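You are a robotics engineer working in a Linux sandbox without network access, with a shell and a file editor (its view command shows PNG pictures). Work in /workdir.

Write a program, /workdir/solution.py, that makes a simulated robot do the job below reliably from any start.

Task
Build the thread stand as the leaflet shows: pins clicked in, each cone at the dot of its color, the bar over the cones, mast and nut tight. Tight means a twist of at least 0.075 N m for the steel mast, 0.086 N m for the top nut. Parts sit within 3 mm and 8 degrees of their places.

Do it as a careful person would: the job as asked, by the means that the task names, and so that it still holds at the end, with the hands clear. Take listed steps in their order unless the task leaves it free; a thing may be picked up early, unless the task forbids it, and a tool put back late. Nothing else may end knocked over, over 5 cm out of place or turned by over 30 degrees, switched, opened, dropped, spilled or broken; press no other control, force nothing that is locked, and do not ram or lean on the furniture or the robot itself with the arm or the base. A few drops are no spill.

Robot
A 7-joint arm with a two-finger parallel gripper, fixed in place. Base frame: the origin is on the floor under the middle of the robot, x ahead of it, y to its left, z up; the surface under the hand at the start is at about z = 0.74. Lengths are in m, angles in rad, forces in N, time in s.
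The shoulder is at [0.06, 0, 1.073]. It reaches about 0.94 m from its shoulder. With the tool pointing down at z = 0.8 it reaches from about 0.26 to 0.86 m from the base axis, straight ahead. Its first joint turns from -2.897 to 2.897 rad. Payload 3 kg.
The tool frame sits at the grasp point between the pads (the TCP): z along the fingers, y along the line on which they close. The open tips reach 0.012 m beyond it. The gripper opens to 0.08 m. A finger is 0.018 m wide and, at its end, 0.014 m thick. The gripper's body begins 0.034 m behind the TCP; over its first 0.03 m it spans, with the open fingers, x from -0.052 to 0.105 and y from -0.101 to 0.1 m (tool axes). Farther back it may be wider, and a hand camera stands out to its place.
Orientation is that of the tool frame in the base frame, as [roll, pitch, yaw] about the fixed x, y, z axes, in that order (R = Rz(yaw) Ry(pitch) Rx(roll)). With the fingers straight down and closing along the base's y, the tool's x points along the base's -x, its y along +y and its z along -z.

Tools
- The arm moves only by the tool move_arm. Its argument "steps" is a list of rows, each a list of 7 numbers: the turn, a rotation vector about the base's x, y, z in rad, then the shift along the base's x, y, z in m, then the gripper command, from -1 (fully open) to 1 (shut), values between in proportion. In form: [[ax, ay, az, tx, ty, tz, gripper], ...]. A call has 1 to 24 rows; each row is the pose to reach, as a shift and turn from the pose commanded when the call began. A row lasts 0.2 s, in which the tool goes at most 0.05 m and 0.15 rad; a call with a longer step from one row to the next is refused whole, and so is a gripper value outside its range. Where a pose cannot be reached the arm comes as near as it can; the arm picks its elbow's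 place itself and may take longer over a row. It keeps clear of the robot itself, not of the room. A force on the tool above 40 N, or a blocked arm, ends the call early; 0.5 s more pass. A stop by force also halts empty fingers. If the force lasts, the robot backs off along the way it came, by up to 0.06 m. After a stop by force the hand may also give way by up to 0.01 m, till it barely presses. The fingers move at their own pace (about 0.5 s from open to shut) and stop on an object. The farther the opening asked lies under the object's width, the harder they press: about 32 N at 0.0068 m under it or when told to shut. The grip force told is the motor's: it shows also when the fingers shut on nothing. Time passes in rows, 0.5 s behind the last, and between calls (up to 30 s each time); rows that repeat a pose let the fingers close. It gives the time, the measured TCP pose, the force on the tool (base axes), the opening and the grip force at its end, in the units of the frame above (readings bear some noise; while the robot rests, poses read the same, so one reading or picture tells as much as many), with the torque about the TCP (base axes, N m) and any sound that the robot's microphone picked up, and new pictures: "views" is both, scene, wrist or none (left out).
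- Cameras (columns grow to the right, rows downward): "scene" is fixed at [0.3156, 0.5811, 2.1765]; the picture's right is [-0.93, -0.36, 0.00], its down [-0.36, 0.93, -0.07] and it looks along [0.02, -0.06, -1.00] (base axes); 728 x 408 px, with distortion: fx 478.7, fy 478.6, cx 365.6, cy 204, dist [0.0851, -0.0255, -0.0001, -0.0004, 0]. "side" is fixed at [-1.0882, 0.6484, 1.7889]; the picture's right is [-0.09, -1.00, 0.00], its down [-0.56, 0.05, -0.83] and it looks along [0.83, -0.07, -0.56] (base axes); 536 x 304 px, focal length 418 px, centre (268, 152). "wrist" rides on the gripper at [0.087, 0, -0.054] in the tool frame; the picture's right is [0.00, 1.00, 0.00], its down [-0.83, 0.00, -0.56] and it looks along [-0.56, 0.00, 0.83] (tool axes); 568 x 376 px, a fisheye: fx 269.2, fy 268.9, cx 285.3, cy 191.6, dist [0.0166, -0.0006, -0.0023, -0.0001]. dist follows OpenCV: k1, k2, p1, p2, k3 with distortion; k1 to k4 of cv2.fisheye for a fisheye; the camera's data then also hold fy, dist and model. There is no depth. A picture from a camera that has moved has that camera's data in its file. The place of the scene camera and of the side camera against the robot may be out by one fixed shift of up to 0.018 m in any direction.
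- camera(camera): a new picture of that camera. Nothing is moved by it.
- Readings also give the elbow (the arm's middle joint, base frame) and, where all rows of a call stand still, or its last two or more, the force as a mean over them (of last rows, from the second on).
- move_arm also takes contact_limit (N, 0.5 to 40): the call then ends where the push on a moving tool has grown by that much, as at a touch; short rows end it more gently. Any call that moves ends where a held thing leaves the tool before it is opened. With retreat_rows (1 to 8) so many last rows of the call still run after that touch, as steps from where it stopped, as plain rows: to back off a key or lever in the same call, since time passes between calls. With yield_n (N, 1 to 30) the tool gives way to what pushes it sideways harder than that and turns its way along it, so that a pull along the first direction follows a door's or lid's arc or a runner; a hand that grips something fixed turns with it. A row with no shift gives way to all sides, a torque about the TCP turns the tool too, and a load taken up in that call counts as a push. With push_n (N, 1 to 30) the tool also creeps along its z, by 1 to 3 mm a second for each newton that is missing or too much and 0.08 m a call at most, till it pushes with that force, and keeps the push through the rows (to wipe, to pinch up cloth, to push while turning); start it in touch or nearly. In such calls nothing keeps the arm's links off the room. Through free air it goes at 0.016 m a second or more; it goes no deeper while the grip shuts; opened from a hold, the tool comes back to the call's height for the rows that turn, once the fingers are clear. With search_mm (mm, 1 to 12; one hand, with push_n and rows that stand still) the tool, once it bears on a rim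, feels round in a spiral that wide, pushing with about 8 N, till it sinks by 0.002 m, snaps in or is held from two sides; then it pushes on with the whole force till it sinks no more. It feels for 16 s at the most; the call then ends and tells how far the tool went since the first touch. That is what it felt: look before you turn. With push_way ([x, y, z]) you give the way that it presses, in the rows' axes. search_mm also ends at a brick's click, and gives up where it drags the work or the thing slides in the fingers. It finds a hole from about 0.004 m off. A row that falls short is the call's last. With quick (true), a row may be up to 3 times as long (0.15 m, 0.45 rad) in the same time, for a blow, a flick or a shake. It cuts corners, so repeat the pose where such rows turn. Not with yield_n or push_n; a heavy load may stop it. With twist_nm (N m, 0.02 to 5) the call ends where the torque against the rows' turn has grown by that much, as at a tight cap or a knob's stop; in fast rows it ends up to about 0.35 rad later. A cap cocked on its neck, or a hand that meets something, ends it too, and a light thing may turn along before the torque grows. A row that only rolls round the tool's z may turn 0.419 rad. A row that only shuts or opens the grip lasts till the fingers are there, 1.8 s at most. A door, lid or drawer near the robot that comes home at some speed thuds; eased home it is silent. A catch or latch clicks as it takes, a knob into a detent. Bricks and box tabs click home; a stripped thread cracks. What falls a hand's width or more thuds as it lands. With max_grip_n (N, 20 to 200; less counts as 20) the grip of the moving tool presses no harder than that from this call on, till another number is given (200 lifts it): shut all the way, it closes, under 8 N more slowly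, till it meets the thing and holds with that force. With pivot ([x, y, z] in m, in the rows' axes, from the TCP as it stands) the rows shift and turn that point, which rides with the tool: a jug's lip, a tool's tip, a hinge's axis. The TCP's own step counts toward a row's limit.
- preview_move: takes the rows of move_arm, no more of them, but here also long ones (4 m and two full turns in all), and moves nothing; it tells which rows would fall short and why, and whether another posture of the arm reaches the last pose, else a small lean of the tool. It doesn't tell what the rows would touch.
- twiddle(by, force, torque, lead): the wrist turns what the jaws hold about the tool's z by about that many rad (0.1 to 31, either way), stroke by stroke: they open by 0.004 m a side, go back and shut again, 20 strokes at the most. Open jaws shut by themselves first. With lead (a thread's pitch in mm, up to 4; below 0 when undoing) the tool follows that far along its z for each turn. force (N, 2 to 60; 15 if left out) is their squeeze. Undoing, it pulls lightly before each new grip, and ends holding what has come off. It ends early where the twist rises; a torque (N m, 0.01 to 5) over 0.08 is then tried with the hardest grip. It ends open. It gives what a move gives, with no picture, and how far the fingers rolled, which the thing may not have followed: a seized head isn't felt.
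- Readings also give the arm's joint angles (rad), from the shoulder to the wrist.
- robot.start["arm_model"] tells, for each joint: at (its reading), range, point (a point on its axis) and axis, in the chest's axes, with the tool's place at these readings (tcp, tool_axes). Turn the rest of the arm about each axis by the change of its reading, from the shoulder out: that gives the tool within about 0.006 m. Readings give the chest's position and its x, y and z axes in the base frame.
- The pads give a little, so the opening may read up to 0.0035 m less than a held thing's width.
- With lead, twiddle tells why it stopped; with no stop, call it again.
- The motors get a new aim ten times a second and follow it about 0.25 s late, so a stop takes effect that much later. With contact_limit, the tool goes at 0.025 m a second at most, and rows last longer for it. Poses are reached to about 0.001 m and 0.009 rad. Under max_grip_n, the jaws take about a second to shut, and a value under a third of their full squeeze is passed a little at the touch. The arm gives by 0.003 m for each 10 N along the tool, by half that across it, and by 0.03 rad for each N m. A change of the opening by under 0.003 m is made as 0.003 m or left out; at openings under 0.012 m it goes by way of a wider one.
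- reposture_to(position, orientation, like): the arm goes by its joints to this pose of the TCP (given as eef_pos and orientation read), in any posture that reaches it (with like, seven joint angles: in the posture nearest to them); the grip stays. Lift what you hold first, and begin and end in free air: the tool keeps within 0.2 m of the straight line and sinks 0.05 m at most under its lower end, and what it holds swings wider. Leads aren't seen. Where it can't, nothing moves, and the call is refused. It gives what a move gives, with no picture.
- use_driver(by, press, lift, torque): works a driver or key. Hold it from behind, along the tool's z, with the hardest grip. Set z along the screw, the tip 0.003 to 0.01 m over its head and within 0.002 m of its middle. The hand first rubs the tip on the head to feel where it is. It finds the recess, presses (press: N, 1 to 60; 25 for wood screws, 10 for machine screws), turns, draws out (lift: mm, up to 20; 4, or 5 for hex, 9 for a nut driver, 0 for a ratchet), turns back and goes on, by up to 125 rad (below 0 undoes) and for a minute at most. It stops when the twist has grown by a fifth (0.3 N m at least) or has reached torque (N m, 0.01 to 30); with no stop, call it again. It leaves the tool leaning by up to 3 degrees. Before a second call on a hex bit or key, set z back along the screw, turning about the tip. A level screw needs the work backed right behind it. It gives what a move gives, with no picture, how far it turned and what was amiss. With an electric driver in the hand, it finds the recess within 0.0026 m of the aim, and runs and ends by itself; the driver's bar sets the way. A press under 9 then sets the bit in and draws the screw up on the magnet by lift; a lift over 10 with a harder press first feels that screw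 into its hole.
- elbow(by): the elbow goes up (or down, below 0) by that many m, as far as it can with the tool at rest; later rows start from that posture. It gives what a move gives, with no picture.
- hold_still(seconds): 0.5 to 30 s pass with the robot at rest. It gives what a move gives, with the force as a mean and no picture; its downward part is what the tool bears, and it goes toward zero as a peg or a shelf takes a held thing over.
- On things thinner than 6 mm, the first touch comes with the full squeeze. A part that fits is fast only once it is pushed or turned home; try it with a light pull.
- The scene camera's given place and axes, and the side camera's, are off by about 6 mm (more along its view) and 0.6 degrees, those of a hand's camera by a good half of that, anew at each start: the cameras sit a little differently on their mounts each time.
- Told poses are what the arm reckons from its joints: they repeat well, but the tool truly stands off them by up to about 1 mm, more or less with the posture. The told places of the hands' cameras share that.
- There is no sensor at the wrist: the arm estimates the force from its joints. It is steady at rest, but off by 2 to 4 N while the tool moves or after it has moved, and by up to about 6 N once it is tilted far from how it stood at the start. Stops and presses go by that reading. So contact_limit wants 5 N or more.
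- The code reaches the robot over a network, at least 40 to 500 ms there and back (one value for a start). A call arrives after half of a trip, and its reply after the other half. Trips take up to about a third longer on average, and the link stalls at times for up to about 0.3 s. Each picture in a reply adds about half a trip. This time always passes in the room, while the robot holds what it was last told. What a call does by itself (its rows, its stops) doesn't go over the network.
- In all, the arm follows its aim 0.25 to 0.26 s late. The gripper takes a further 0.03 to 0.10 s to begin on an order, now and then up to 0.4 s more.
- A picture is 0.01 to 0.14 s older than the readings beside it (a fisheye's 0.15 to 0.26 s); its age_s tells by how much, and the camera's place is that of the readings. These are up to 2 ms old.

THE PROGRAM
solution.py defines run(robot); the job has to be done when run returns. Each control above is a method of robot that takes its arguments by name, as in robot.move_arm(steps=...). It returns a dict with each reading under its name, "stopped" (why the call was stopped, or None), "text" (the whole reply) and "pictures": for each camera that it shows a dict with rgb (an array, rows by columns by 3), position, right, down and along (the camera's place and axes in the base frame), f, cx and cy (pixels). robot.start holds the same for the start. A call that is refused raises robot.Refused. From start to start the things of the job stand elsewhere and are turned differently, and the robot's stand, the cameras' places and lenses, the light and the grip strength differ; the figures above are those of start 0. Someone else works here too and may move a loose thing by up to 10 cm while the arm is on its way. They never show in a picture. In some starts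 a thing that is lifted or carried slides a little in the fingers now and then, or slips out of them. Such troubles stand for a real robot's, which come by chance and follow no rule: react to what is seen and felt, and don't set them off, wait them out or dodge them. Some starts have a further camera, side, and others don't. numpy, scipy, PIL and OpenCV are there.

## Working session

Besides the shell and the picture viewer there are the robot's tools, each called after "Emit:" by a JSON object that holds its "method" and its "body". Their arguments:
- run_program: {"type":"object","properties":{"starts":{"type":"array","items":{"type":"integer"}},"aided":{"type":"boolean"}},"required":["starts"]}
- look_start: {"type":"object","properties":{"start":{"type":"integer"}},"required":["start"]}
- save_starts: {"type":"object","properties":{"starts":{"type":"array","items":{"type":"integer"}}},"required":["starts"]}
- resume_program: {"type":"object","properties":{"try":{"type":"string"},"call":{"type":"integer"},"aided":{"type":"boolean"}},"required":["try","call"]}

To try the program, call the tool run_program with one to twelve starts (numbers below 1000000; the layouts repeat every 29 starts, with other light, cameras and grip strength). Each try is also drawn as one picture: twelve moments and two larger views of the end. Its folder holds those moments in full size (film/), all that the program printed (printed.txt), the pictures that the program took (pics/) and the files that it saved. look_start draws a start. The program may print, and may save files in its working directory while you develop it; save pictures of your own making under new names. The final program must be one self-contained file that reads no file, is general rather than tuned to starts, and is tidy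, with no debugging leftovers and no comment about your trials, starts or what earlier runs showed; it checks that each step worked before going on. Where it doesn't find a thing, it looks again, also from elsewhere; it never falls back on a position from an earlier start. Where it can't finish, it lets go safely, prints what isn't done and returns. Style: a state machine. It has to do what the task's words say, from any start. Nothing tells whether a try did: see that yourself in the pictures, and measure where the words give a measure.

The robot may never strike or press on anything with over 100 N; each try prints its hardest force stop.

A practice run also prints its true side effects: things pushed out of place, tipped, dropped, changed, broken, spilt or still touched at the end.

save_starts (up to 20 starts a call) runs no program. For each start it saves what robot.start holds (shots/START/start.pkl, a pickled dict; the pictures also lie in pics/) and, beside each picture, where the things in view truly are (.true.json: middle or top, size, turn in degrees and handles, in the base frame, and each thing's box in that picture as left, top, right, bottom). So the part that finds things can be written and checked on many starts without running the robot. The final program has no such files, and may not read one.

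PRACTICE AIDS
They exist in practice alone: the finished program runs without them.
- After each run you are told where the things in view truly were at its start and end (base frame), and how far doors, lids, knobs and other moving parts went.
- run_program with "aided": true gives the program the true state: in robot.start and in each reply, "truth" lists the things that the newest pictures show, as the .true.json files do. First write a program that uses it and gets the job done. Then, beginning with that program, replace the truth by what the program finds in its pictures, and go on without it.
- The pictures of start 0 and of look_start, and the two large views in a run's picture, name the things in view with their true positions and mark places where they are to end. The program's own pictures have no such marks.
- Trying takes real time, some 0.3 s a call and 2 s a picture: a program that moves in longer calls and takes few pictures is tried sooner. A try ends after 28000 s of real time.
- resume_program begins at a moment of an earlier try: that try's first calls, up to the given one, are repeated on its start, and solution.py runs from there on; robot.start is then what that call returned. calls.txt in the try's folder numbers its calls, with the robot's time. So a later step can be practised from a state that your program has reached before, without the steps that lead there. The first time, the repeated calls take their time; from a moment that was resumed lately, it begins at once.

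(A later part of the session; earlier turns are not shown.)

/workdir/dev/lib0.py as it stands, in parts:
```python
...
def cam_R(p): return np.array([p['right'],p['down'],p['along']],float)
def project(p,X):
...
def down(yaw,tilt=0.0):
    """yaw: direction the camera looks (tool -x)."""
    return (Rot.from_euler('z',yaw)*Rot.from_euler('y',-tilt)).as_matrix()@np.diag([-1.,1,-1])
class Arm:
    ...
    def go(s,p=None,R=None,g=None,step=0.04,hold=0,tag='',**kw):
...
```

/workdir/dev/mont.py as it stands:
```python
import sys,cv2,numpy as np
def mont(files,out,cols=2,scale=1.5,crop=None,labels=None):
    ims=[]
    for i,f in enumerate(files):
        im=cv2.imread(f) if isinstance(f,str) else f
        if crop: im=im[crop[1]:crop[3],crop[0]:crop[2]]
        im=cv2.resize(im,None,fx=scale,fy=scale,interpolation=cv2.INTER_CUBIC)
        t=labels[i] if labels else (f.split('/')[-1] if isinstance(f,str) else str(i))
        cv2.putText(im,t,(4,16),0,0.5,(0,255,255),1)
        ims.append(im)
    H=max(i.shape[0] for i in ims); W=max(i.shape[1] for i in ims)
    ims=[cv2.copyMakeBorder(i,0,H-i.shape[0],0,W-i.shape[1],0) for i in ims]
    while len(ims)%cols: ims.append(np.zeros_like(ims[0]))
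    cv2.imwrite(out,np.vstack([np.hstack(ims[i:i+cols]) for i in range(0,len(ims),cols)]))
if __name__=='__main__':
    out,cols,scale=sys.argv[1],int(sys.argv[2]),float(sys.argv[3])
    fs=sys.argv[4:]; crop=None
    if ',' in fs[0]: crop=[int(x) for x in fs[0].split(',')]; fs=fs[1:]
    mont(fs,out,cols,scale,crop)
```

View /workdir/v/a.png

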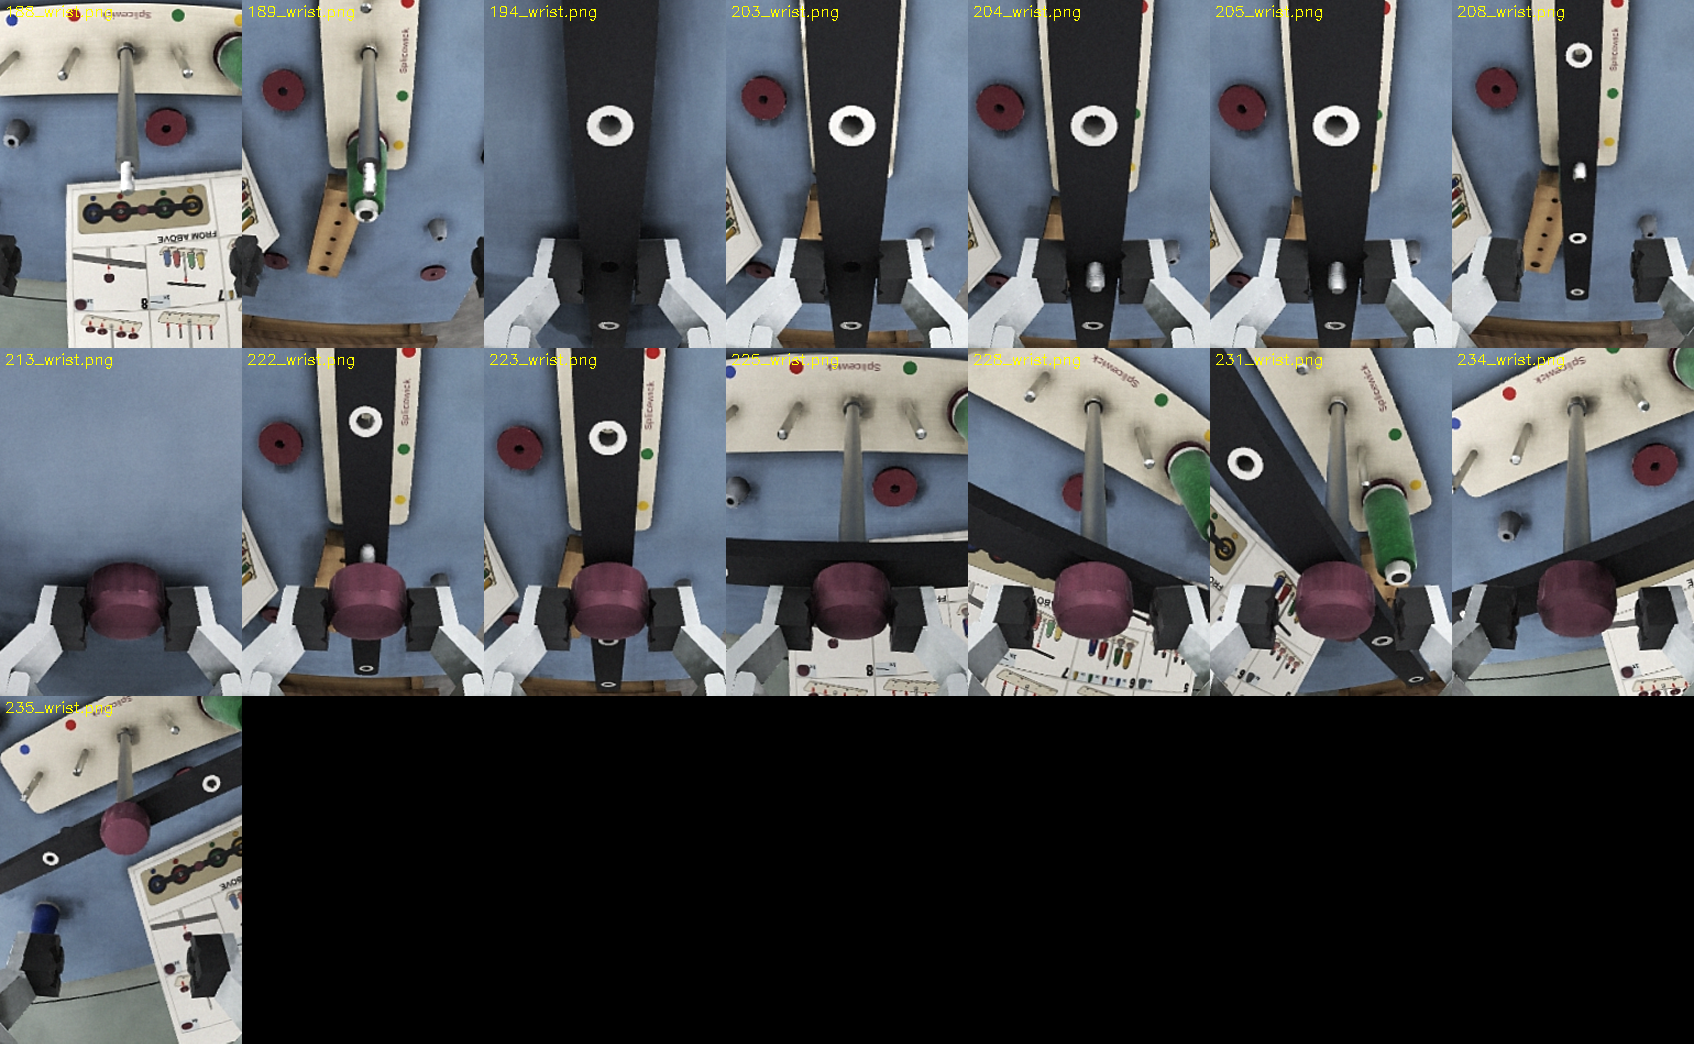

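View /workdir/runs/010_start0/film.png

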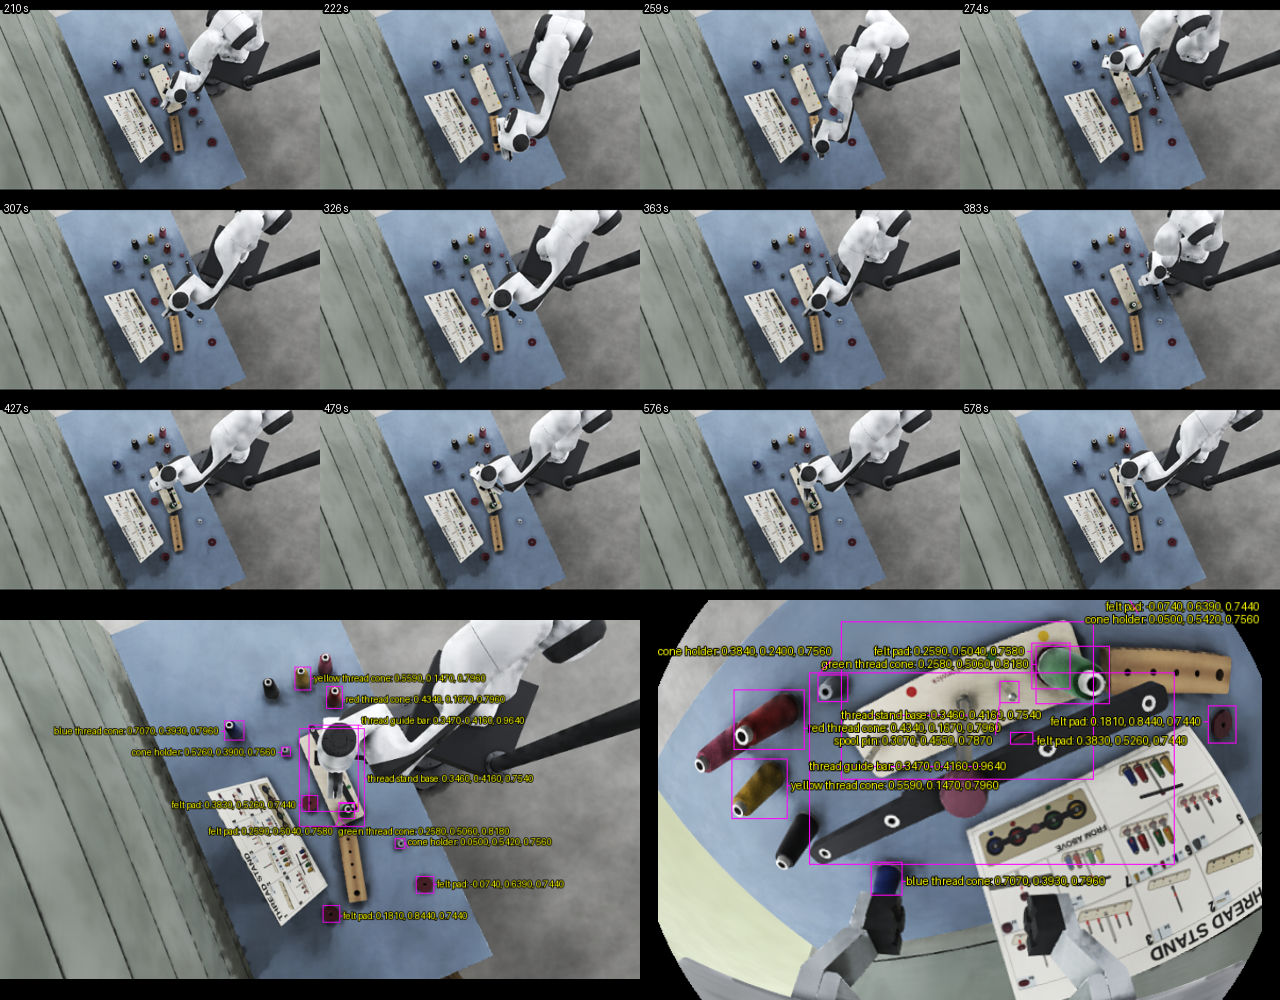

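```bash
cd /workdir && cat > dev/baryaw.py <<'E'
import sys; sys.path.insert(0,'dev')
from lib0 import *
x=np.load('dev/cal0.npy')
def fix(p):
    q=dict(p); R=cam_R(p); q['position']=np.array(p['position'])+x[:3]@R
    q['right'],q['down'],q['along']=Rot.from_rotvec(x[3:6]).as_matrix()@R; return q
L=pickle.load(open('runs/010_start0/log.pkl','rb'))
for k,o in enumerate(L):
    p=fix(o['pictures']['wrist'])
    if k<4: continue
    xs=np.arange(-0.15,0.15,0.0005); X,Y=np.meshgrid(xs,xs); W=np.stack([X+0.3465,Y+0.4163,X*0+0.9675],-1)
    uv=project(p,W).astype(np.float32); im=cv2.remap(p['rgb'],uv[...,0],uv[...,1],cv2.INTER_LINEAR).min(2)
    n,lab,st,ce=cv2.connectedComponentsWithStats((im>140).astype(np.uint8)); out=[]
    for j in range(1,n):
        if 18<st[j,2]<30 and 18<st[j,3]<30:
            c=np.array([xs[0]+(st[j,0]+st[j,2]/2-.5)*0.0005,xs[0]+(st[j,1]+st[j,3]/2-.5)*0.0005]); out.append((round(np.hypot(*c)*1e3,1),round(np.degrees(np.arctan2(c[1],c[0]))%180,1),st[j,2]/2))
    print(k,o['time_s'],np.array(out).tolist())
E
python3 dev/baryaw.py; python3 - <<'E'
import pickle
L=pickle.load(open('/workdir/runs/009_start0/log.pkl','rb'))
for o in L[:4]: print(o['eef_pos'],o['orientation'],o['joint angles'],o['elbow'])
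L=pickle.load(open('/workdir/runs/006_start0/log.pkl','rb'))
for o in L[::3]: print(o['eef_pos'],o['orientation'],o['joint angles'],o['elbow'])
print(L[0].keys())
E
```

```text
4 396.8 [[53.7, 135.0, 10.5], [145.5, 3.6, 10.0]]
5 402.8 [[55.2, 135.0, 10.5], [55.2, 135.0, 10.5]]
6 405.8 [[203.3, 44.9, 12.5], [54.8, 135.4, 10.5], [54.6, 135.2, 10.0]]
7 414.7 []Traceback (most recent call last):
  File "/workdir/dev/baryaw.py", line 17, in <module>
    print(k,o['time_s'],np.array(out).tolist())
            ~^^^^^^^^^^
KeyError: 'time_s'
Traceback (most recent call last):
  File "<stdin>", line 3, in <module>
KeyError: 'eef_pos'
```

```bash
cd /workdir && sed -i "s/o\['time_s'\]/o.get('time_s')/; s/0.9675/0.9685/" dev/baryaw.py && python3 dev/baryaw.py; python3 - <<'E'
import pickle
L=pickle.load(open('/workdir/runs/009_start0/log.pkl','rb'))
print(L[0].keys(),L[0]['text'])
for o in L[:4]: print(o.get('eef_pos'),o.get('orientation'),o.get('joint angles'),o.get('elbow'))
L=pickle.load(open('/workdir/runs/006_start0/log.pkl','rb'))
for o in L[::3]: print(o['eef_pos'],o['orientation'],o['joint angles'],o['elbow'])
print(L[0].keys())
E
```

```text
4 396.8 [[54.3, 134.8, 10.0], [142.6, 4.1, 11.0], [6.5, 147.5, 14.5]]
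5 402.8 [[55.5, 135.0, 10.0], [5.6, 144.2, 14.5], [52.9, 134.8, 10.0]]
6 405.8 [[202.2, 45.0, 14.5], [55.2, 135.4, 10.0], [53.4, 135.4, 10.5], [123.2, 135.1, 10.0]]
7 414.7 []
8 None [[55.5, 135.0, 10.0]]
9 426.9 [[55.3, 135.2, 10.0], [160.0, 63.8, 10.0]]
10 429.9 [[119.8, 101.9, 11.0], [110.9, 124.4, 11.0], [122.9, 134.3, 10.0], [54.1, 133.5, 10.0], [115.2, 175.0, 12.0], [73.3, 177.8, 10.0], [54.1, 135.7, 10.0], [123.4, 135.0, 10.0]]
11 None [[122.7, 134.3, 10.0], [133.3, 152.3, 14.5], [54.1, 133.5, 10.0], [50.8, 15.1, 10.5], [122.7, 135.7, 10.0]]
12 None [[55.2, 134.3, 10.5], [24.4, 30.8, 10.5]]
13 None [[121.9, 138.7, 11.5], [54.5, 140.0, 10.0], [123.3, 139.7, 9.5]]
14 577.8 [[169.5, 140.7, 12.0], [123.7, 139.1, 10.5], [126.6, 147.1, 11.0], [54.2, 139.1, 10.5], [54.6, 139.5, 10.5], [124.1, 139.4, 10.0], [166.4, 55.4, 11.5]]
dict_keys(['stopped', 'text', 'taken', 'pictures']) taken
None None None None
[0.3887, 0.3795, 0.822] [3.096, 0.223, -1.405] [0.504, 0.34, 0.332, 2.436, 0.337, 0.298, -1.248] [0.2039, 0.1101, 1.3451]
None None None None
[0.4365, 0.3288, 0.8206] [3.129, 0.003, -1.393] [0.461, 0.342, 0.234, 2.384, -0.162, 0.438, -0.922] [0.214, 0.0979, 1.3439]
[0.3819, 0.4521, 0.9542] [-3.14, 0.0, -2.356] [0.986, 0.171, -0.035, 2.175, 0.007, 0.798, 0.162] [0.137, 0.111, 1.37]
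[0.4176, 0.4868, 0.8944] [-3.14, -0.351, -2.355] [0.946, 0.572, -0.026, 1.674, 0.063, 1.244, 0.105] [0.2018, 0.1942, 1.2939]
[0.3465, 0.4171, 0.9141] [3.141, 0.004, 2.358] [1.079, 0.122, -0.108, 2.37, 0.014, 0.651, 1.744] [0.1239, 0.101, 1.3769]
[0.3467, 0.4169, 0.9043] [3.14, 0.0, 0.002] [0.756, 0.145, 0.209, 2.374, -0.054, 0.628, -2.136] [0.1399, 0.0989, 1.3741]
[0.2192, 0.6851, 1.0207] [-3.14, -0.002, -2.617] [1.089, 0.552, 0.328, 1.447, -0.183, 1.178, 0.918] [0.1443, 0.2179, 1.3009]
[0.2154, 0.55, 0.8708] [-3.14, -0.002, -1.573] [0.791, 0.419, 0.504, 2.133, -0.33, 0.665, -0.049] [0.1681, 0.166, 1.3319]
[0.1296, 0.7377, 1.0097] [3.138, 0.0, -2.62] [1.234, 0.71, 0.36, 1.225, -0.243, 1.244, 1.07] [0.1201, 0.259, 1.2622]
[0.2033, 0.4121, 0.8469] [-3.141, 0.0, -2.779] [0.728, 0.15, 0.478, 2.608, -0.173, 0.407, 0.997] [0.1239, 0.1079, 1.3751]
[0.3249, 0.1566, 0.8452] [-3.141, 0.0, -1.733] [0.021, -0.176, 0.621, 3.002, 0.353, 0.3, -1.108] [0.069, 0.0479, 1.396]
[0.1141, 0.4945, 0.8342] [-3.14, -0.002, -2.553] [0.71, 0.391, 0.695, 2.381, -0.517, 0.515, 1.237] [0.161, 0.157, 1.341]
[0.197, 0.2971, 0.835] [3.14, -0.002, -1.131] [-0.74, 0.225, 1.684, 2.906, -0.717, 0.346, -0.377] [0.161, 0.0189, 1.3832]
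dict_keys(['stopped', 'text', 'time_s', 'eef_pos', 'orientation', 'ft_force', 'mean force', 'moment', 'gripper_width', 'grasp_force', 'joint angles', 'elbow', "joints allow a turn about the tool's z of", 'chest position', 'chest axes', 'pictures'])
```

```bash
cd /workdir
cat dev/lib0.py > solution.py && cat >> solution.py <<'E'
def run(robot):
    a=Arm(robot)
    sc=robot.start['pictures']['scene']
    az,r=np.meshgrid(np.radians(np.arange(-130,131,2)),np.arange(0.3,0.86,0.02))
    uv=project(sc,np.stack([0.06+r*np.cos(az),r*np.sin(az),r*0+0.74],-1)).astype(np.float32)
    im=cv2.remap(sc['rgb'],uv[...,0],uv[...,1],cv2.INTER_LINEAR).astype(float)
    blue=(im[...,2]>1.15*im[...,0]+4)&(im[...,2]>70)
    A=az[0][blue.sum(0)>=4]; lo,hi=A.min()+0.25,A.max()-0.25
    n=int(np.ceil((hi-lo)/0.55))+1
    def pol(az,r,z,t): a.go([0.06+r*np.cos(az),r*np.sin(az),z],down(az,t),hold=2,views='wrist')
    a.go([*a.p[:2],1.08])
    for x in np.linspace(lo,hi,n): pol(x,0.46,1.08,-0.2)
    for x in np.linspace(hi,lo,n): pol(x,0.66,1.08,-0.15)
    b=[t for t in robot.start['truth'] if t['name']=='thread stand base'][0]['centre']; B=np.array(b); x=np.arctan2(b[1],b[0]-0.06)
    a.go([*b[:2],1.08],down(x))
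    for y,z,t in [(0,0.2,0),(-1.5,0.2,0),(1.5,0.2,0),(3,0.2,0),(1.5,0.2,-0.3),(0,0.12,0)]:
        a.go(B+[0,0,z+0.05*(z>0.15)],down(x+y,t),hold=2,views='wrist')
    print(np.degrees([lo,hi]).round(),a.last['joint angles'],robot.elbow(by=0.3)['joint angles'])
E
```

```text
(no output)
```

Emit:
{"method": "run_program", "body": {"starts": [1,7,8,9,18,28], "aided": true}}

```text
start 1: the program ran to its end; ended at 40 s after 17 calls; force stops 0; side effects: none; picture: runs/011_start1/film.png
truly, at the start (base frame, m): thread stand base middle [0.57, 0.273, 0.754], turned -49.0 degrees; felt pad middle [0.381, 0.274, 0.744], turned 172.0 degrees; cone holder middle [0.502, 0.178, 0.756], turned 24.0 degrees; yellow thread cone middle [0.833, -0.083, 0.796], turned -52.0 degrees; felt pad middle [0.336, 0.463, 0.744], turned 100.0 degrees; cone holder middle [0.858, 0.263, 0.756], turned 122.0 degrees; green thread cone middle [0.651, 0.037, 0.796], turned 96.0 degrees; felt pad middle [0.256, 0.413, 0.744], turned 163.0 degrees; cone holder middle [0.679, 0.366, 0.756], turned 168.0 degrees; red thread cone middle [0.573, 0.094, 0.796], turned -20.0 degrees; felt pad middle [0.137, 0.569, 0.744], turned 80.0 degrees; cone holder middle [0.571, 0.432, 0.756], turned -95.0 degrees; blue thread cone middle [0.764, 0.099, 0.796], turned -66.0 degrees; thread guide bar middle [0.382, 0.176, 0.745], turned -43.0 degrees; spool pin middle [0.459, 0.503, 0.788], turned -61.0 degrees; spool pin middle [0.439, 0.539, 0.788], turned -61.0 degrees
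truly, at the end (base frame, m): thread stand base middle [0.57, 0.273, 0.754], turned -49.0 degrees; felt pad middle [0.381, 0.274, 0.744], turned 172.0 degrees; cone holder middle [0.502, 0.178, 0.756], turned 24.0 degrees; yellow thread cone middle [0.833, -0.083, 0.796], turned -52.0 degrees; felt pad middle [0.336, 0.463, 0.744], turned 100.0 degrees; cone holder middle [0.858, 0.263, 0.756], turned 122.0 degrees; green thread cone middle [0.651, 0.037, 0.796], turned 96.0 degrees; felt pad middle [0.256, 0.413, 0.744], turned 163.0 degrees; cone holder middle [0.679, 0.366, 0.756], turned 168.0 degrees; red thread cone middle [0.573, 0.094, 0.796], turned -20.0 degrees; felt pad middle [0.137, 0.569, 0.744], turned 80.0 degrees; cone holder middle [0.571, 0.432, 0.756], turned -95.0 degrees; blue thread cone middle [0.764, 0.099, 0.796], turned -66.0 degrees; thread guide bar middle [0.382, 0.176, 0.745], turned -43.0 degrees; spool pin middle [0.459, 0.503, 0.788], turned -61.0 degrees; spool pin middle [0.439, 0.539, 0.788], turned -61.0 degrees
[18. 86.] [0.766, 0.389, -0.276, 2.115, 0.168, 0.656, -0.115] [0.766, 0.389, -0.276, 2.115, 0.168, 0.656, -0.115]

start 7: the program ran to its end; ended at 53 s after 19 calls; force stops 0; side effects: none; picture: runs/011_start7/film.png
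truly, at the start (base frame, m): thread stand base middle [0.573, 0.222, 0.754], turned -137.0 degrees; felt pad middle [0.348, 0.366, 0.744], turned -100.0 degrees; cone holder middle [0.582, 0.364, 0.756], turned -105.0 degrees; yellow thread cone middle [0.891, -0.089, 0.796], turned 42.0 degrees; felt pad middle [0.336, 0.707, 0.744], turned -75.0 degrees; cone holder middle [0.771, -0.081, 0.756], turned 25.0 degrees; green thread cone middle [0.667, -0.026, 0.796], turned 122.0 degrees; felt pad middle [0.185, 0.479, 0.744], turned -4.0 degrees; cone holder middle [0.625, -0.113, 0.756], turned 56.0 degrees; red thread cone middle [0.565, 0.033, 0.796], turned -63.0 degrees; felt pad middle [0.328, 0.481, 0.744], turned 66.0 degrees; cone holder middle [0.489, 0.311, 0.756], turned 157.0 degrees; blue thread cone middle [0.726, 0.183, 0.796], turned -60.0 degrees; thread guide bar middle [0.391, 0.103, 0.745], turned -39.0 degrees; spool pin middle [0.514, 0.49, 0.788], turned -30.0 degrees; spool pin middle [0.478, 0.511, 0.788], turned -30.0 degrees
truly, at the end (base frame, m): thread stand base middle [0.573, 0.222, 0.754], turned -137.0 degrees; felt pad middle [0.348, 0.366, 0.744], turned -100.0 degrees; cone holder middle [0.582, 0.364, 0.756], turned -105.0 degrees; yellow thread cone middle [0.891, -0.089, 0.796], turned 42.0 degrees; felt pad middle [0.336, 0.707, 0.744], turned -75.0 degrees; cone holder middle [0.771, -0.081, 0.756], turned 25.0 degrees; green thread cone middle [0.667, -0.026, 0.796], turned 122.0 degrees; felt pad middle [0.185, 0.479, 0.744], turned -4.0 degrees; cone holder middle [0.625, -0.113, 0.756], turned 56.0 degrees; red thread cone middle [0.565, 0.033, 0.796], turned -63.0 degrees; felt pad middle [0.328, 0.481,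 0.744], turned 66.0 degrees; cone holder middle [0.489, 0.311, 0.756], turned 157.0 degrees; blue thread cone middle [0.726, 0.183, 0.796], turned -60.0 degrees; thread guide bar middle [0.391, 0.103, 0.745], turned -39.0 degrees; spool pin middle [0.514, 0.49, 0.788], turned -30.0 degrees; spool pin middle [0.478, 0.511, 0.788], turned -30.0 degrees
[-12.  84.] [0.887, 0.374, -0.475, 2.178, 0.283, 0.651, -0.197] [0.887, 0.374, -0.475, 2.178, 0.283, 0.651, -0.199]

start 8: the program crashed; ended at 0 s after 0 calls; force stops 0; side effects: none; picture: runs/011_start8/film.png
truly, at the start (base frame, m): thread stand base middle [0.601, 0.396, 0.754], turned 131.0 degrees; felt pad middle [0.211, 0.404, 0.744], turned 121.0 degrees; cone holder middle [0.289, 0.374, 0.756], turned -20.0 degrees; yellow thread cone middle [0.717, 0.067, 0.796], turned 174.0 degrees; felt pad middle [0.29, 0.479, 0.744], turned -116.0 degrees; cone holder middle [0.474, 0.27, 0.756], turned -28.0 degrees; green thread cone middle [0.632, 0.197, 0.796], turned 106.0 degrees; felt pad middle [0.505, 0.678, 0.744], turned -178.0 degrees; cone holder middle [0.502, 0.34, 0.756], turned -163.0 degrees; red thread cone middle [0.555, 0.063, 0.796], turned -56.0 degrees; felt pad middle [0.394, 0.701, 0.744], turned -142.0 degrees; cone holder middle [0.388, 0.371, 0.756], turned 158.0 degrees; blue thread cone middle [0.771, 0.19, 0.796], turned 22.0 degrees; thread guide bar middle [0.392, 0.187, 0.745], turned -44.0 degrees; spool pin middle [0.414, 0.531, 0.788], turned -43.0 degrees; spool pin middle [0.384, 0.56, 0.788], turned -43.0 degrees
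truly, at the end (base frame, m): thread stand base middle [0.601, 0.396, 0.754], turned 131.0 degrees; felt pad middle [0.211, 0.404, 0.744], turned 121.0 degrees; cone holder middle [0.289, 0.374, 0.756], turned -20.0 degrees; yellow thread cone middle [0.717, 0.067, 0.796], turned 174.0 degrees; felt pad middle [0.29, 0.479, 0.744], turned -116.0 degrees; cone holder middle [0.474, 0.27, 0.756], turned -28.0 degrees; green thread cone middle [0.632, 0.197, 0.796], turned 106.0 degrees; felt pad middle [0.505, 0.678, 0.744], turned -178.0 degrees; cone holder middle [0.502, 0.34, 0.756], turned -163.0 degrees; red thread cone middle [0.555, 0.063, 0.796], turned -56.0 degrees; felt pad middle [0.394, 0.701, 0.744], turned -142.0 degrees; cone holder middle [0.388, 0.371, 0.756], turned 158.0 degrees; blue thread cone middle [0.771, 0.19, 0.796], turned 22.0 degrees; thread guide bar middle [0.392, 0.187, 0.745], turned -44.0 degrees; spool pin middle [0.414, 0.531, 0.788], turned -43.0 degrees; spool pin middle [0.384, 0.56, 0.788], turned -43.0 degrees
Traceback (most recent call last):
  File "solution.py", line 112, in run
    A=az[0][blue.sum(0)>=4]; lo,hi=A.min()+0.25,A.max()-0.25
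                                   ~~~~~^^
ValueError: zero-size array to reduction operation minimum which has no identity

start 9: the program ran to its end; ended at 40 s after 17 calls; force stops 0; side effects: none; picture: runs/011_start9/film.png
truly, at the start (base frame, m): thread stand base middle [0.539, 0.34, 0.754], turned -49.0 degrees; felt pad middle [0.287, 0.288, 0.744], turned 82.0 degrees; cone holder middle [0.228, 0.54, 0.756], turned 94.0 degrees; yellow thread cone middle [0.757, 0.047, 0.796], turned -174.0 degrees; felt pad middle [0.161, 0.603, 0.744], turned -80.0 degrees; cone holder middle [0.671, 0.38, 0.756], turned -69.0 degrees; green thread cone middle [0.561, 0.09, 0.796], turned -47.0 degrees; felt pad middle [0.333, 0.459, 0.744], turned -38.0 degrees; cone holder middle [0.293, 0.404, 0.756], turned -58.0 degrees; red thread cone middle [0.632, 0.046, 0.796], turned -48.0 degrees; felt pad middle [0.231, 0.734, 0.744], turned -155.0 degrees; cone holder middle [0.744, 0.194, 0.756], turned -109.0 degrees; blue thread cone middle [0.753, 0.326, 0.796], turned 105.0 degrees; thread guide bar middle [0.46, 0.272, 0.745], turned -47.0 degrees; spool pin middle [0.421, 0.527, 0.788], turned -45.0 degrees; spool pin middle [0.391, 0.556, 0.788], turned -45.0 degrees
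truly, at the end (base frame, m): thread stand base middle [0.539, 0.34, 0.754], turned -49.0 degrees; felt pad middle [0.287, 0.288, 0.744], turned 82.0 degrees; cone holder middle [0.228, 0.54, 0.756], turned 94.0 degrees; yellow thread cone middle [0.757, 0.047, 0.796], turned -174.0 degrees; felt pad middle [0.161, 0.603, 0.744], turned -80.0 degrees; cone holder middle [0.671, 0.38, 0.756], turned -69.0 degrees; green thread cone middle [0.561, 0.09, 0.796], turned -47.0 degrees; felt pad middle [0.333, 0.459, 0.744], turned -38.0 degrees; cone holder middle [0.293, 0.404, 0.756], turned -58.0 degrees; red thread cone middle [0.632, 0.046, 0.796], turned -48.0 degrees; felt pad middle [0.231, 0.734, 0.744], turned -155.0 degrees; cone holder middle [0.744, 0.194, 0.756], turned -109.0 degrees; blue thread cone middle [0.753, 0.326, 0.796], turned 105.0 degrees; thread guide bar middle [0.46, 0.272, 0.745], turned -47.0 degrees; spool pin middle [0.421, 0.527, 0.788], turned -45.0 degrees; spool pin middle [0.391, 0.556, 0.788], turned -45.0 degrees
[26. 92.] [0.572, 0.398, 0.045, 2.079, -0.031, 0.668, 0.021] [0.572, 0.398, 0.045, 2.079, -0.031, 0.668, 0.019]

start 18: the program ran to its end; ended at 50 s after 17 calls; force stops 0; side effects: none; picture: runs/011_start18/film.png
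truly, at the start (base frame, m): thread stand base middle [0.669, -0.017, 0.754], turned 63.0 degrees; felt pad middle [0.401, 0.431, 0.744], turned 154.0 degrees; cone holder middle [0.349, 0.338, 0.756], turned -27.0 degrees; yellow thread cone middle [0.569, -0.317, 0.796], turned -1.0 degrees; felt pad middle [0.547, 0.428, 0.744], turned -87.0 degrees; cone holder middle [0.496, -0.077, 0.756], turned -168.0 degrees; green thread cone middle [0.569, -0.241, 0.796], turned -96.0 degrees; felt pad middle [0.479, 0.046, 0.744], turned 21.0 degrees; cone holder middle [0.415, 0.183, 0.756], turned 171.0 degrees; red thread cone middle [0.405, -0.278, 0.796], turned -9.0 degrees; felt pad middle [0.502, 0.25, 0.744], turned 76.0 degrees; cone holder middle [0.481, -0.157, 0.756], turned 20.0 degrees; blue thread cone middle [0.756, -0.24, 0.796], turned 66.0 degrees; thread guide bar middle [0.414, -0.009, 0.745], turned -90.0 degrees; spool pin middle [0.725, 0.234, 0.788], turned -100.0 degrees; spool pin middle [0.732, 0.275, 0.788], turned -100.0 degrees
truly, at the end (base frame, m): thread stand base middle [0.669, -0.017, 0.754], turned 63.0 degrees; felt pad middle [0.401, 0.431, 0.744], turned 154.0 degrees; cone holder middle [0.349, 0.338, 0.756], turned -27.0 degrees; yellow thread cone middle [0.569, -0.317, 0.796], turned -1.0 degrees; felt pad middle [0.547, 0.428, 0.744], turned -87.0 degrees; cone holder middle [0.496, -0.077, 0.756], turned -168.0 degrees; green thread cone middle [0.569, -0.241, 0.796], turned -96.0 degrees; felt pad middle [0.479, 0.046, 0.744], turned 21.0 degrees; cone holder middle [0.415, 0.183, 0.756], turned 171.0 degrees; red thread cone middle [0.405, -0.278, 0.796], turned -9.0 degrees; felt pad middle [0.502, 0.25, 0.744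], turned 76.0 degrees; cone holder middle [0.481, -0.157, 0.756], turned 20.0 degrees; blue thread cone middle [0.756, -0.24, 0.796], turned 66.0 degrees; thread guide bar middle [0.414, -0.009, 0.745], turned -90.0 degrees; spool pin middle [0.725, 0.234, 0.788], turned -100.0 degrees; spool pin middle [0.732, 0.275, 0.788], turned -100.0 degrees
[-40.  52.] [0.59, 0.555, -0.649, 1.976, 0.478, 0.766, -0.311] [0.164, 0.456, -0.199, 1.995, 0.134, 0.703, -0.089]

start 28: the program ran to its end; ended at 45 s after 17 calls; force stops 0; side effects: none; picture: runs/011_start28/film.png
truly, at the start (base frame, m): thread stand base middle [0.35, 0.54, 0.754], turned 0.0 degrees; felt pad middle [0.412, 0.435, 0.744], turned 177.0 degrees; cone holder middle [0.258, 0.716, 0.756], turned 120.0 degrees; yellow thread cone middle [0.808, 0.476, 0.796], turned 147.0 degrees; felt pad middle [0.044, 0.383, 0.744], turned -16.0 degrees; cone holder middle [0.28, 0.43, 0.756], turned -169.0 degrees; green thread cone middle [0.668, 0.517, 0.796], turned 30.0 degrees; felt pad middle [0.137, 0.417, 0.744], turned -81.0 degrees; cone holder middle [0.362, 0.643, 0.756], turned 174.0 degrees; red thread cone middle [0.576, 0.413, 0.796], turned -3.0 degrees; felt pad middle [-0.086, 0.559, 0.744], turned -72.0 degrees; cone holder middle [0.626, 0.341, 0.756], turned 38.0 degrees; blue thread cone middle [0.454, 0.676, 0.796], turned 141.0 degrees; thread guide bar middle [0.378, 0.372, 0.745], turned -3.0 degrees; spool pin middle [0.172, 0.708, 0.788], turned -5.0 degrees; spool pin middle [0.13, 0.712, 0.788], turned -5.0 degrees
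truly, at the end (base frame, m): thread stand base middle [0.35, 0.54, 0.754], turned 0.0 degrees; felt pad middle [0.412, 0.435, 0.744], turned 177.0 degrees; cone holder middle [0.258, 0.716, 0.756], turned 120.0 degrees; yellow thread cone middle [0.808, 0.476, 0.796], turned 147.0 degrees; felt pad middle [0.044, 0.383, 0.744], turned -16.0 degrees; cone holder middle [0.28, 0.43, 0.756], turned -169.0 degrees; green thread cone middle [0.668, 0.517, 0.796], turned 30.0 degrees; felt pad middle [0.137, 0.417, 0.744], turned -81.0 degrees; cone holder middle [0.362, 0.643, 0.756], turned 174.0 degrees; red thread cone middle [0.576, 0.413, 0.796], turned -3.0 degrees; felt pad middle [-0.086, 0.559, 0.744], turned -72.0 degrees; cone holder middle [0.626, 0.341, 0.756], turned 38.0 degrees; blue thread cone middle [0.454, 0.676, 0.796], turned 141.0 degrees; thread guide bar middle [0.378, 0.372, 0.745], turned -3.0 degrees; spool pin middle [0.172, 0.708, 0.788], turned -5.0 degrees; spool pin middle [0.13, 0.712, 0.788], turned -5.0 degrees
[ 38. 116.] [1.21, 0.463, -0.138, 1.979, 0.099, 0.709, -0.066] [1.21, 0.463, -0.138, 1.979, 0.099, 0.709, -0.066]
```

```bash
cd /workdir && cat > dev/colstat.py <<'E'
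import sys,json,glob; sys.path.insert(0,'dev')
from lib0 import *
def feat(c): c=np.asarray(c,float)+8; return np.array([np.log(c.mean()),np.log(c[0]/c[2]),np.log(c[0]/c[1])])
def table(im):
    s=im[:270:3,60:-60:3].reshape(-1,3).astype(float); s=s[(s.min(1)>45)&(s.max(1)<250)]; b=np.log(s[:,2]/s[:,0]); lo,hi=np.percentile(b,[75,95]); return np.median(s[(b>=lo)&(b<=hi)],0)
def samp(p,X):
    uv=project(p,X).astype(np.float32)
    if (uv[...,1]>260).any() or (uv[...,1]<2).any() or (abs(uv[...,0]-284)>230).any(): return None
    return np.median(cv2.remap(p['rgb'],uv[None,:,0],uv[None,:,1],1)[0],0)
ring=lambda c,r,z:np.array([[c[0]+r*np.cos(a),c[1]+r*np.sin(a),z] for a in np.arange(0,6.28,0.4)])
S={}
for s in range(40):
    p=pickle.load(open(f'shots/{s}/start.pkl','rb'))['pictures']['wrist']; T=feat(table(p['rgb'])); S.setdefault('table',[]).append(T)
    for t in json.load(open(f'shots/{s}/pics/000_wrist.true.json'))['things']:
        c=t['centre']; n=t['name']
        X={'felt pad':ring(c,0.017,0.748),'cone holder':ring(c,0.007,0.762),'thread stand base':ring(c,0.03,0.754),'spool pin':ring(c,0.017,0.774),'thread guide bar':ring(c,0.003,0.75)}.get(n,ring(c,0.006,0.79))
        v=samp(p,X)
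        if v is not None: S.setdefault(n,[]).append(feat(v)-T)
for n,v in S.items(): print(n,len(v),np.percentile(v,[0,10,50,90,100],axis=0).T.round(2).tolist())
for r in ['011_start1','011_start9','011_start28']:
    L=pickle.load(open(f'runs/{r}/log.pkl','rb')); print(r,np.array([feat(table(o['pictures']['wrist']['rgb'])) for o in L]).T.round(2).tolist())
from mont import mont
mont([o['pictures']['wrist']['rgb'][...,::-1].copy() for r in ('011_start1','011_start7') for o in pickle.load(open(f'runs/{r}/log.pkl','rb'))[1:10:2]][:9],'v/a.png',3,1)
E
python3 dev/colstat.py
```

```text
table 40 [[4.74, 4.83, 5.02, 5.17, 5.25], [-0.35, -0.31, -0.22, -0.14, -0.08], [-0.2, -0.17, -0.12, -0.09, -0.05]]
thread stand base 24 [[0.3, 0.34, 0.42, 0.47, 0.6], [0.22, 0.26, 0.33, 0.39, 0.41], [0.09, 0.12, 0.15, 0.17, 0.19]]
cone holder 82 [[-0.48, -0.34, -0.1, 0.05, 0.19], [0.11, 0.16, 0.19, 0.21, 0.23], [0.05, 0.08, 0.1, 0.11, 0.13]]
felt pad 68 [[-0.9, -0.81, -0.73, -0.59, -0.46], [0.58, 0.69, 0.78, 0.82, 0.86], [0.53, 0.66, 0.78, 0.85, 0.88]]
red thread cone 21 [[-1.23, -1.19, -0.95, -0.62, 0.29], [0.25, 1.2, 1.36, 1.47, 1.47], [0.11, 1.07, 1.21, 1.32, 1.36]]
thread guide bar 34 [[-1.55, -1.35, -0.98, -0.53, -0.45], [0.14, 0.18, 0.21, 0.23, 0.24], [0.07, 0.1, 0.12, 0.14, 0.16]]
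spool pin 34 [[-0.29, -0.22, -0.11, -0.0, 0.01], [0.67, 0.71, 0.8, 0.83, 0.85], [0.25, 0.28, 0.34, 0.36, 0.37]]
green thread cone 14 [[-1.26, -1.18, -0.99, -0.77, -0.72], [0.07, 0.09, 0.11, 0.14, 0.18], [-0.58, -0.57, -0.52, -0.43, -0.41]]
blue thread cone 6 [[-1.18, -1.14, -0.86, -0.74, -0.66], [-0.92, -0.9, -0.85, -0.71, -0.68], [-0.23, -0.23, -0.21, -0.17, -0.16]]
yellow thread cone 3 [[-0.56, -0.56, -0.56, -0.3, -0.24], [1.35, 1.36, 1.39, 1.44, 1.46], [0.32, 0.33, 0.35, 0.35, 0.35]]
011_start1 [[5.21, 5.04, 5.12, 5.23, 5.18, 5.15, 5.09, 5.19, 5.13, 5.21, 4.87, 5.17, 4.92, 5.13], [-0.16, -0.18, -0.18, -0.16, -0.16, -0.16, -0.17, -0.16, -0.16, -0.16, -0.19, -0.16, -0.18, -0.17], [-0.1, -0.11, -0.11, -0.11, -0.1, -0.11, -0.12, -0.1, -0.1, -0.1, -0.12, -0.11, -0.11, -0.11]]
011_start9 [[5.04, 4.95, 4.84, 4.95, 4.91, 4.87, 4.96, 4.98, 4.9, 5.06, 4.77, 5.06, 4.84, 5.06], [-0.25, -0.27, -0.29, -0.28, -0.29, -0.29, -0.26, -0.25, -0.26, -0.25, -0.29, -0.24, -0.29, -0.25], [-0.13, -0.14, -0.14, -0.13, -0.14, -0.14, -0.14, -0.13, -0.14, -0.13, -0.14, -0.13, -0.14, -0.13]]
011_start28 [[5.05, 5.03, 4.97, 5.05, 4.95, 4.85, 4.86, 4.99, 5.02, 4.89, 4.81, 4.92, 4.66, 4.85], [-0.28, -0.29, -0.3, -0.29, -0.3, -0.3, -0.3, -0.28, -0.3, -0.3, -0.32, -0.3, -0.32, -0.3], [-0.16, -0.17, -0.17, -0.17, -0.18, -0.18, -0.18, -0.17, -0.17, -0.18, -0.17, -0.17, -0.17, -0.18]]
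```

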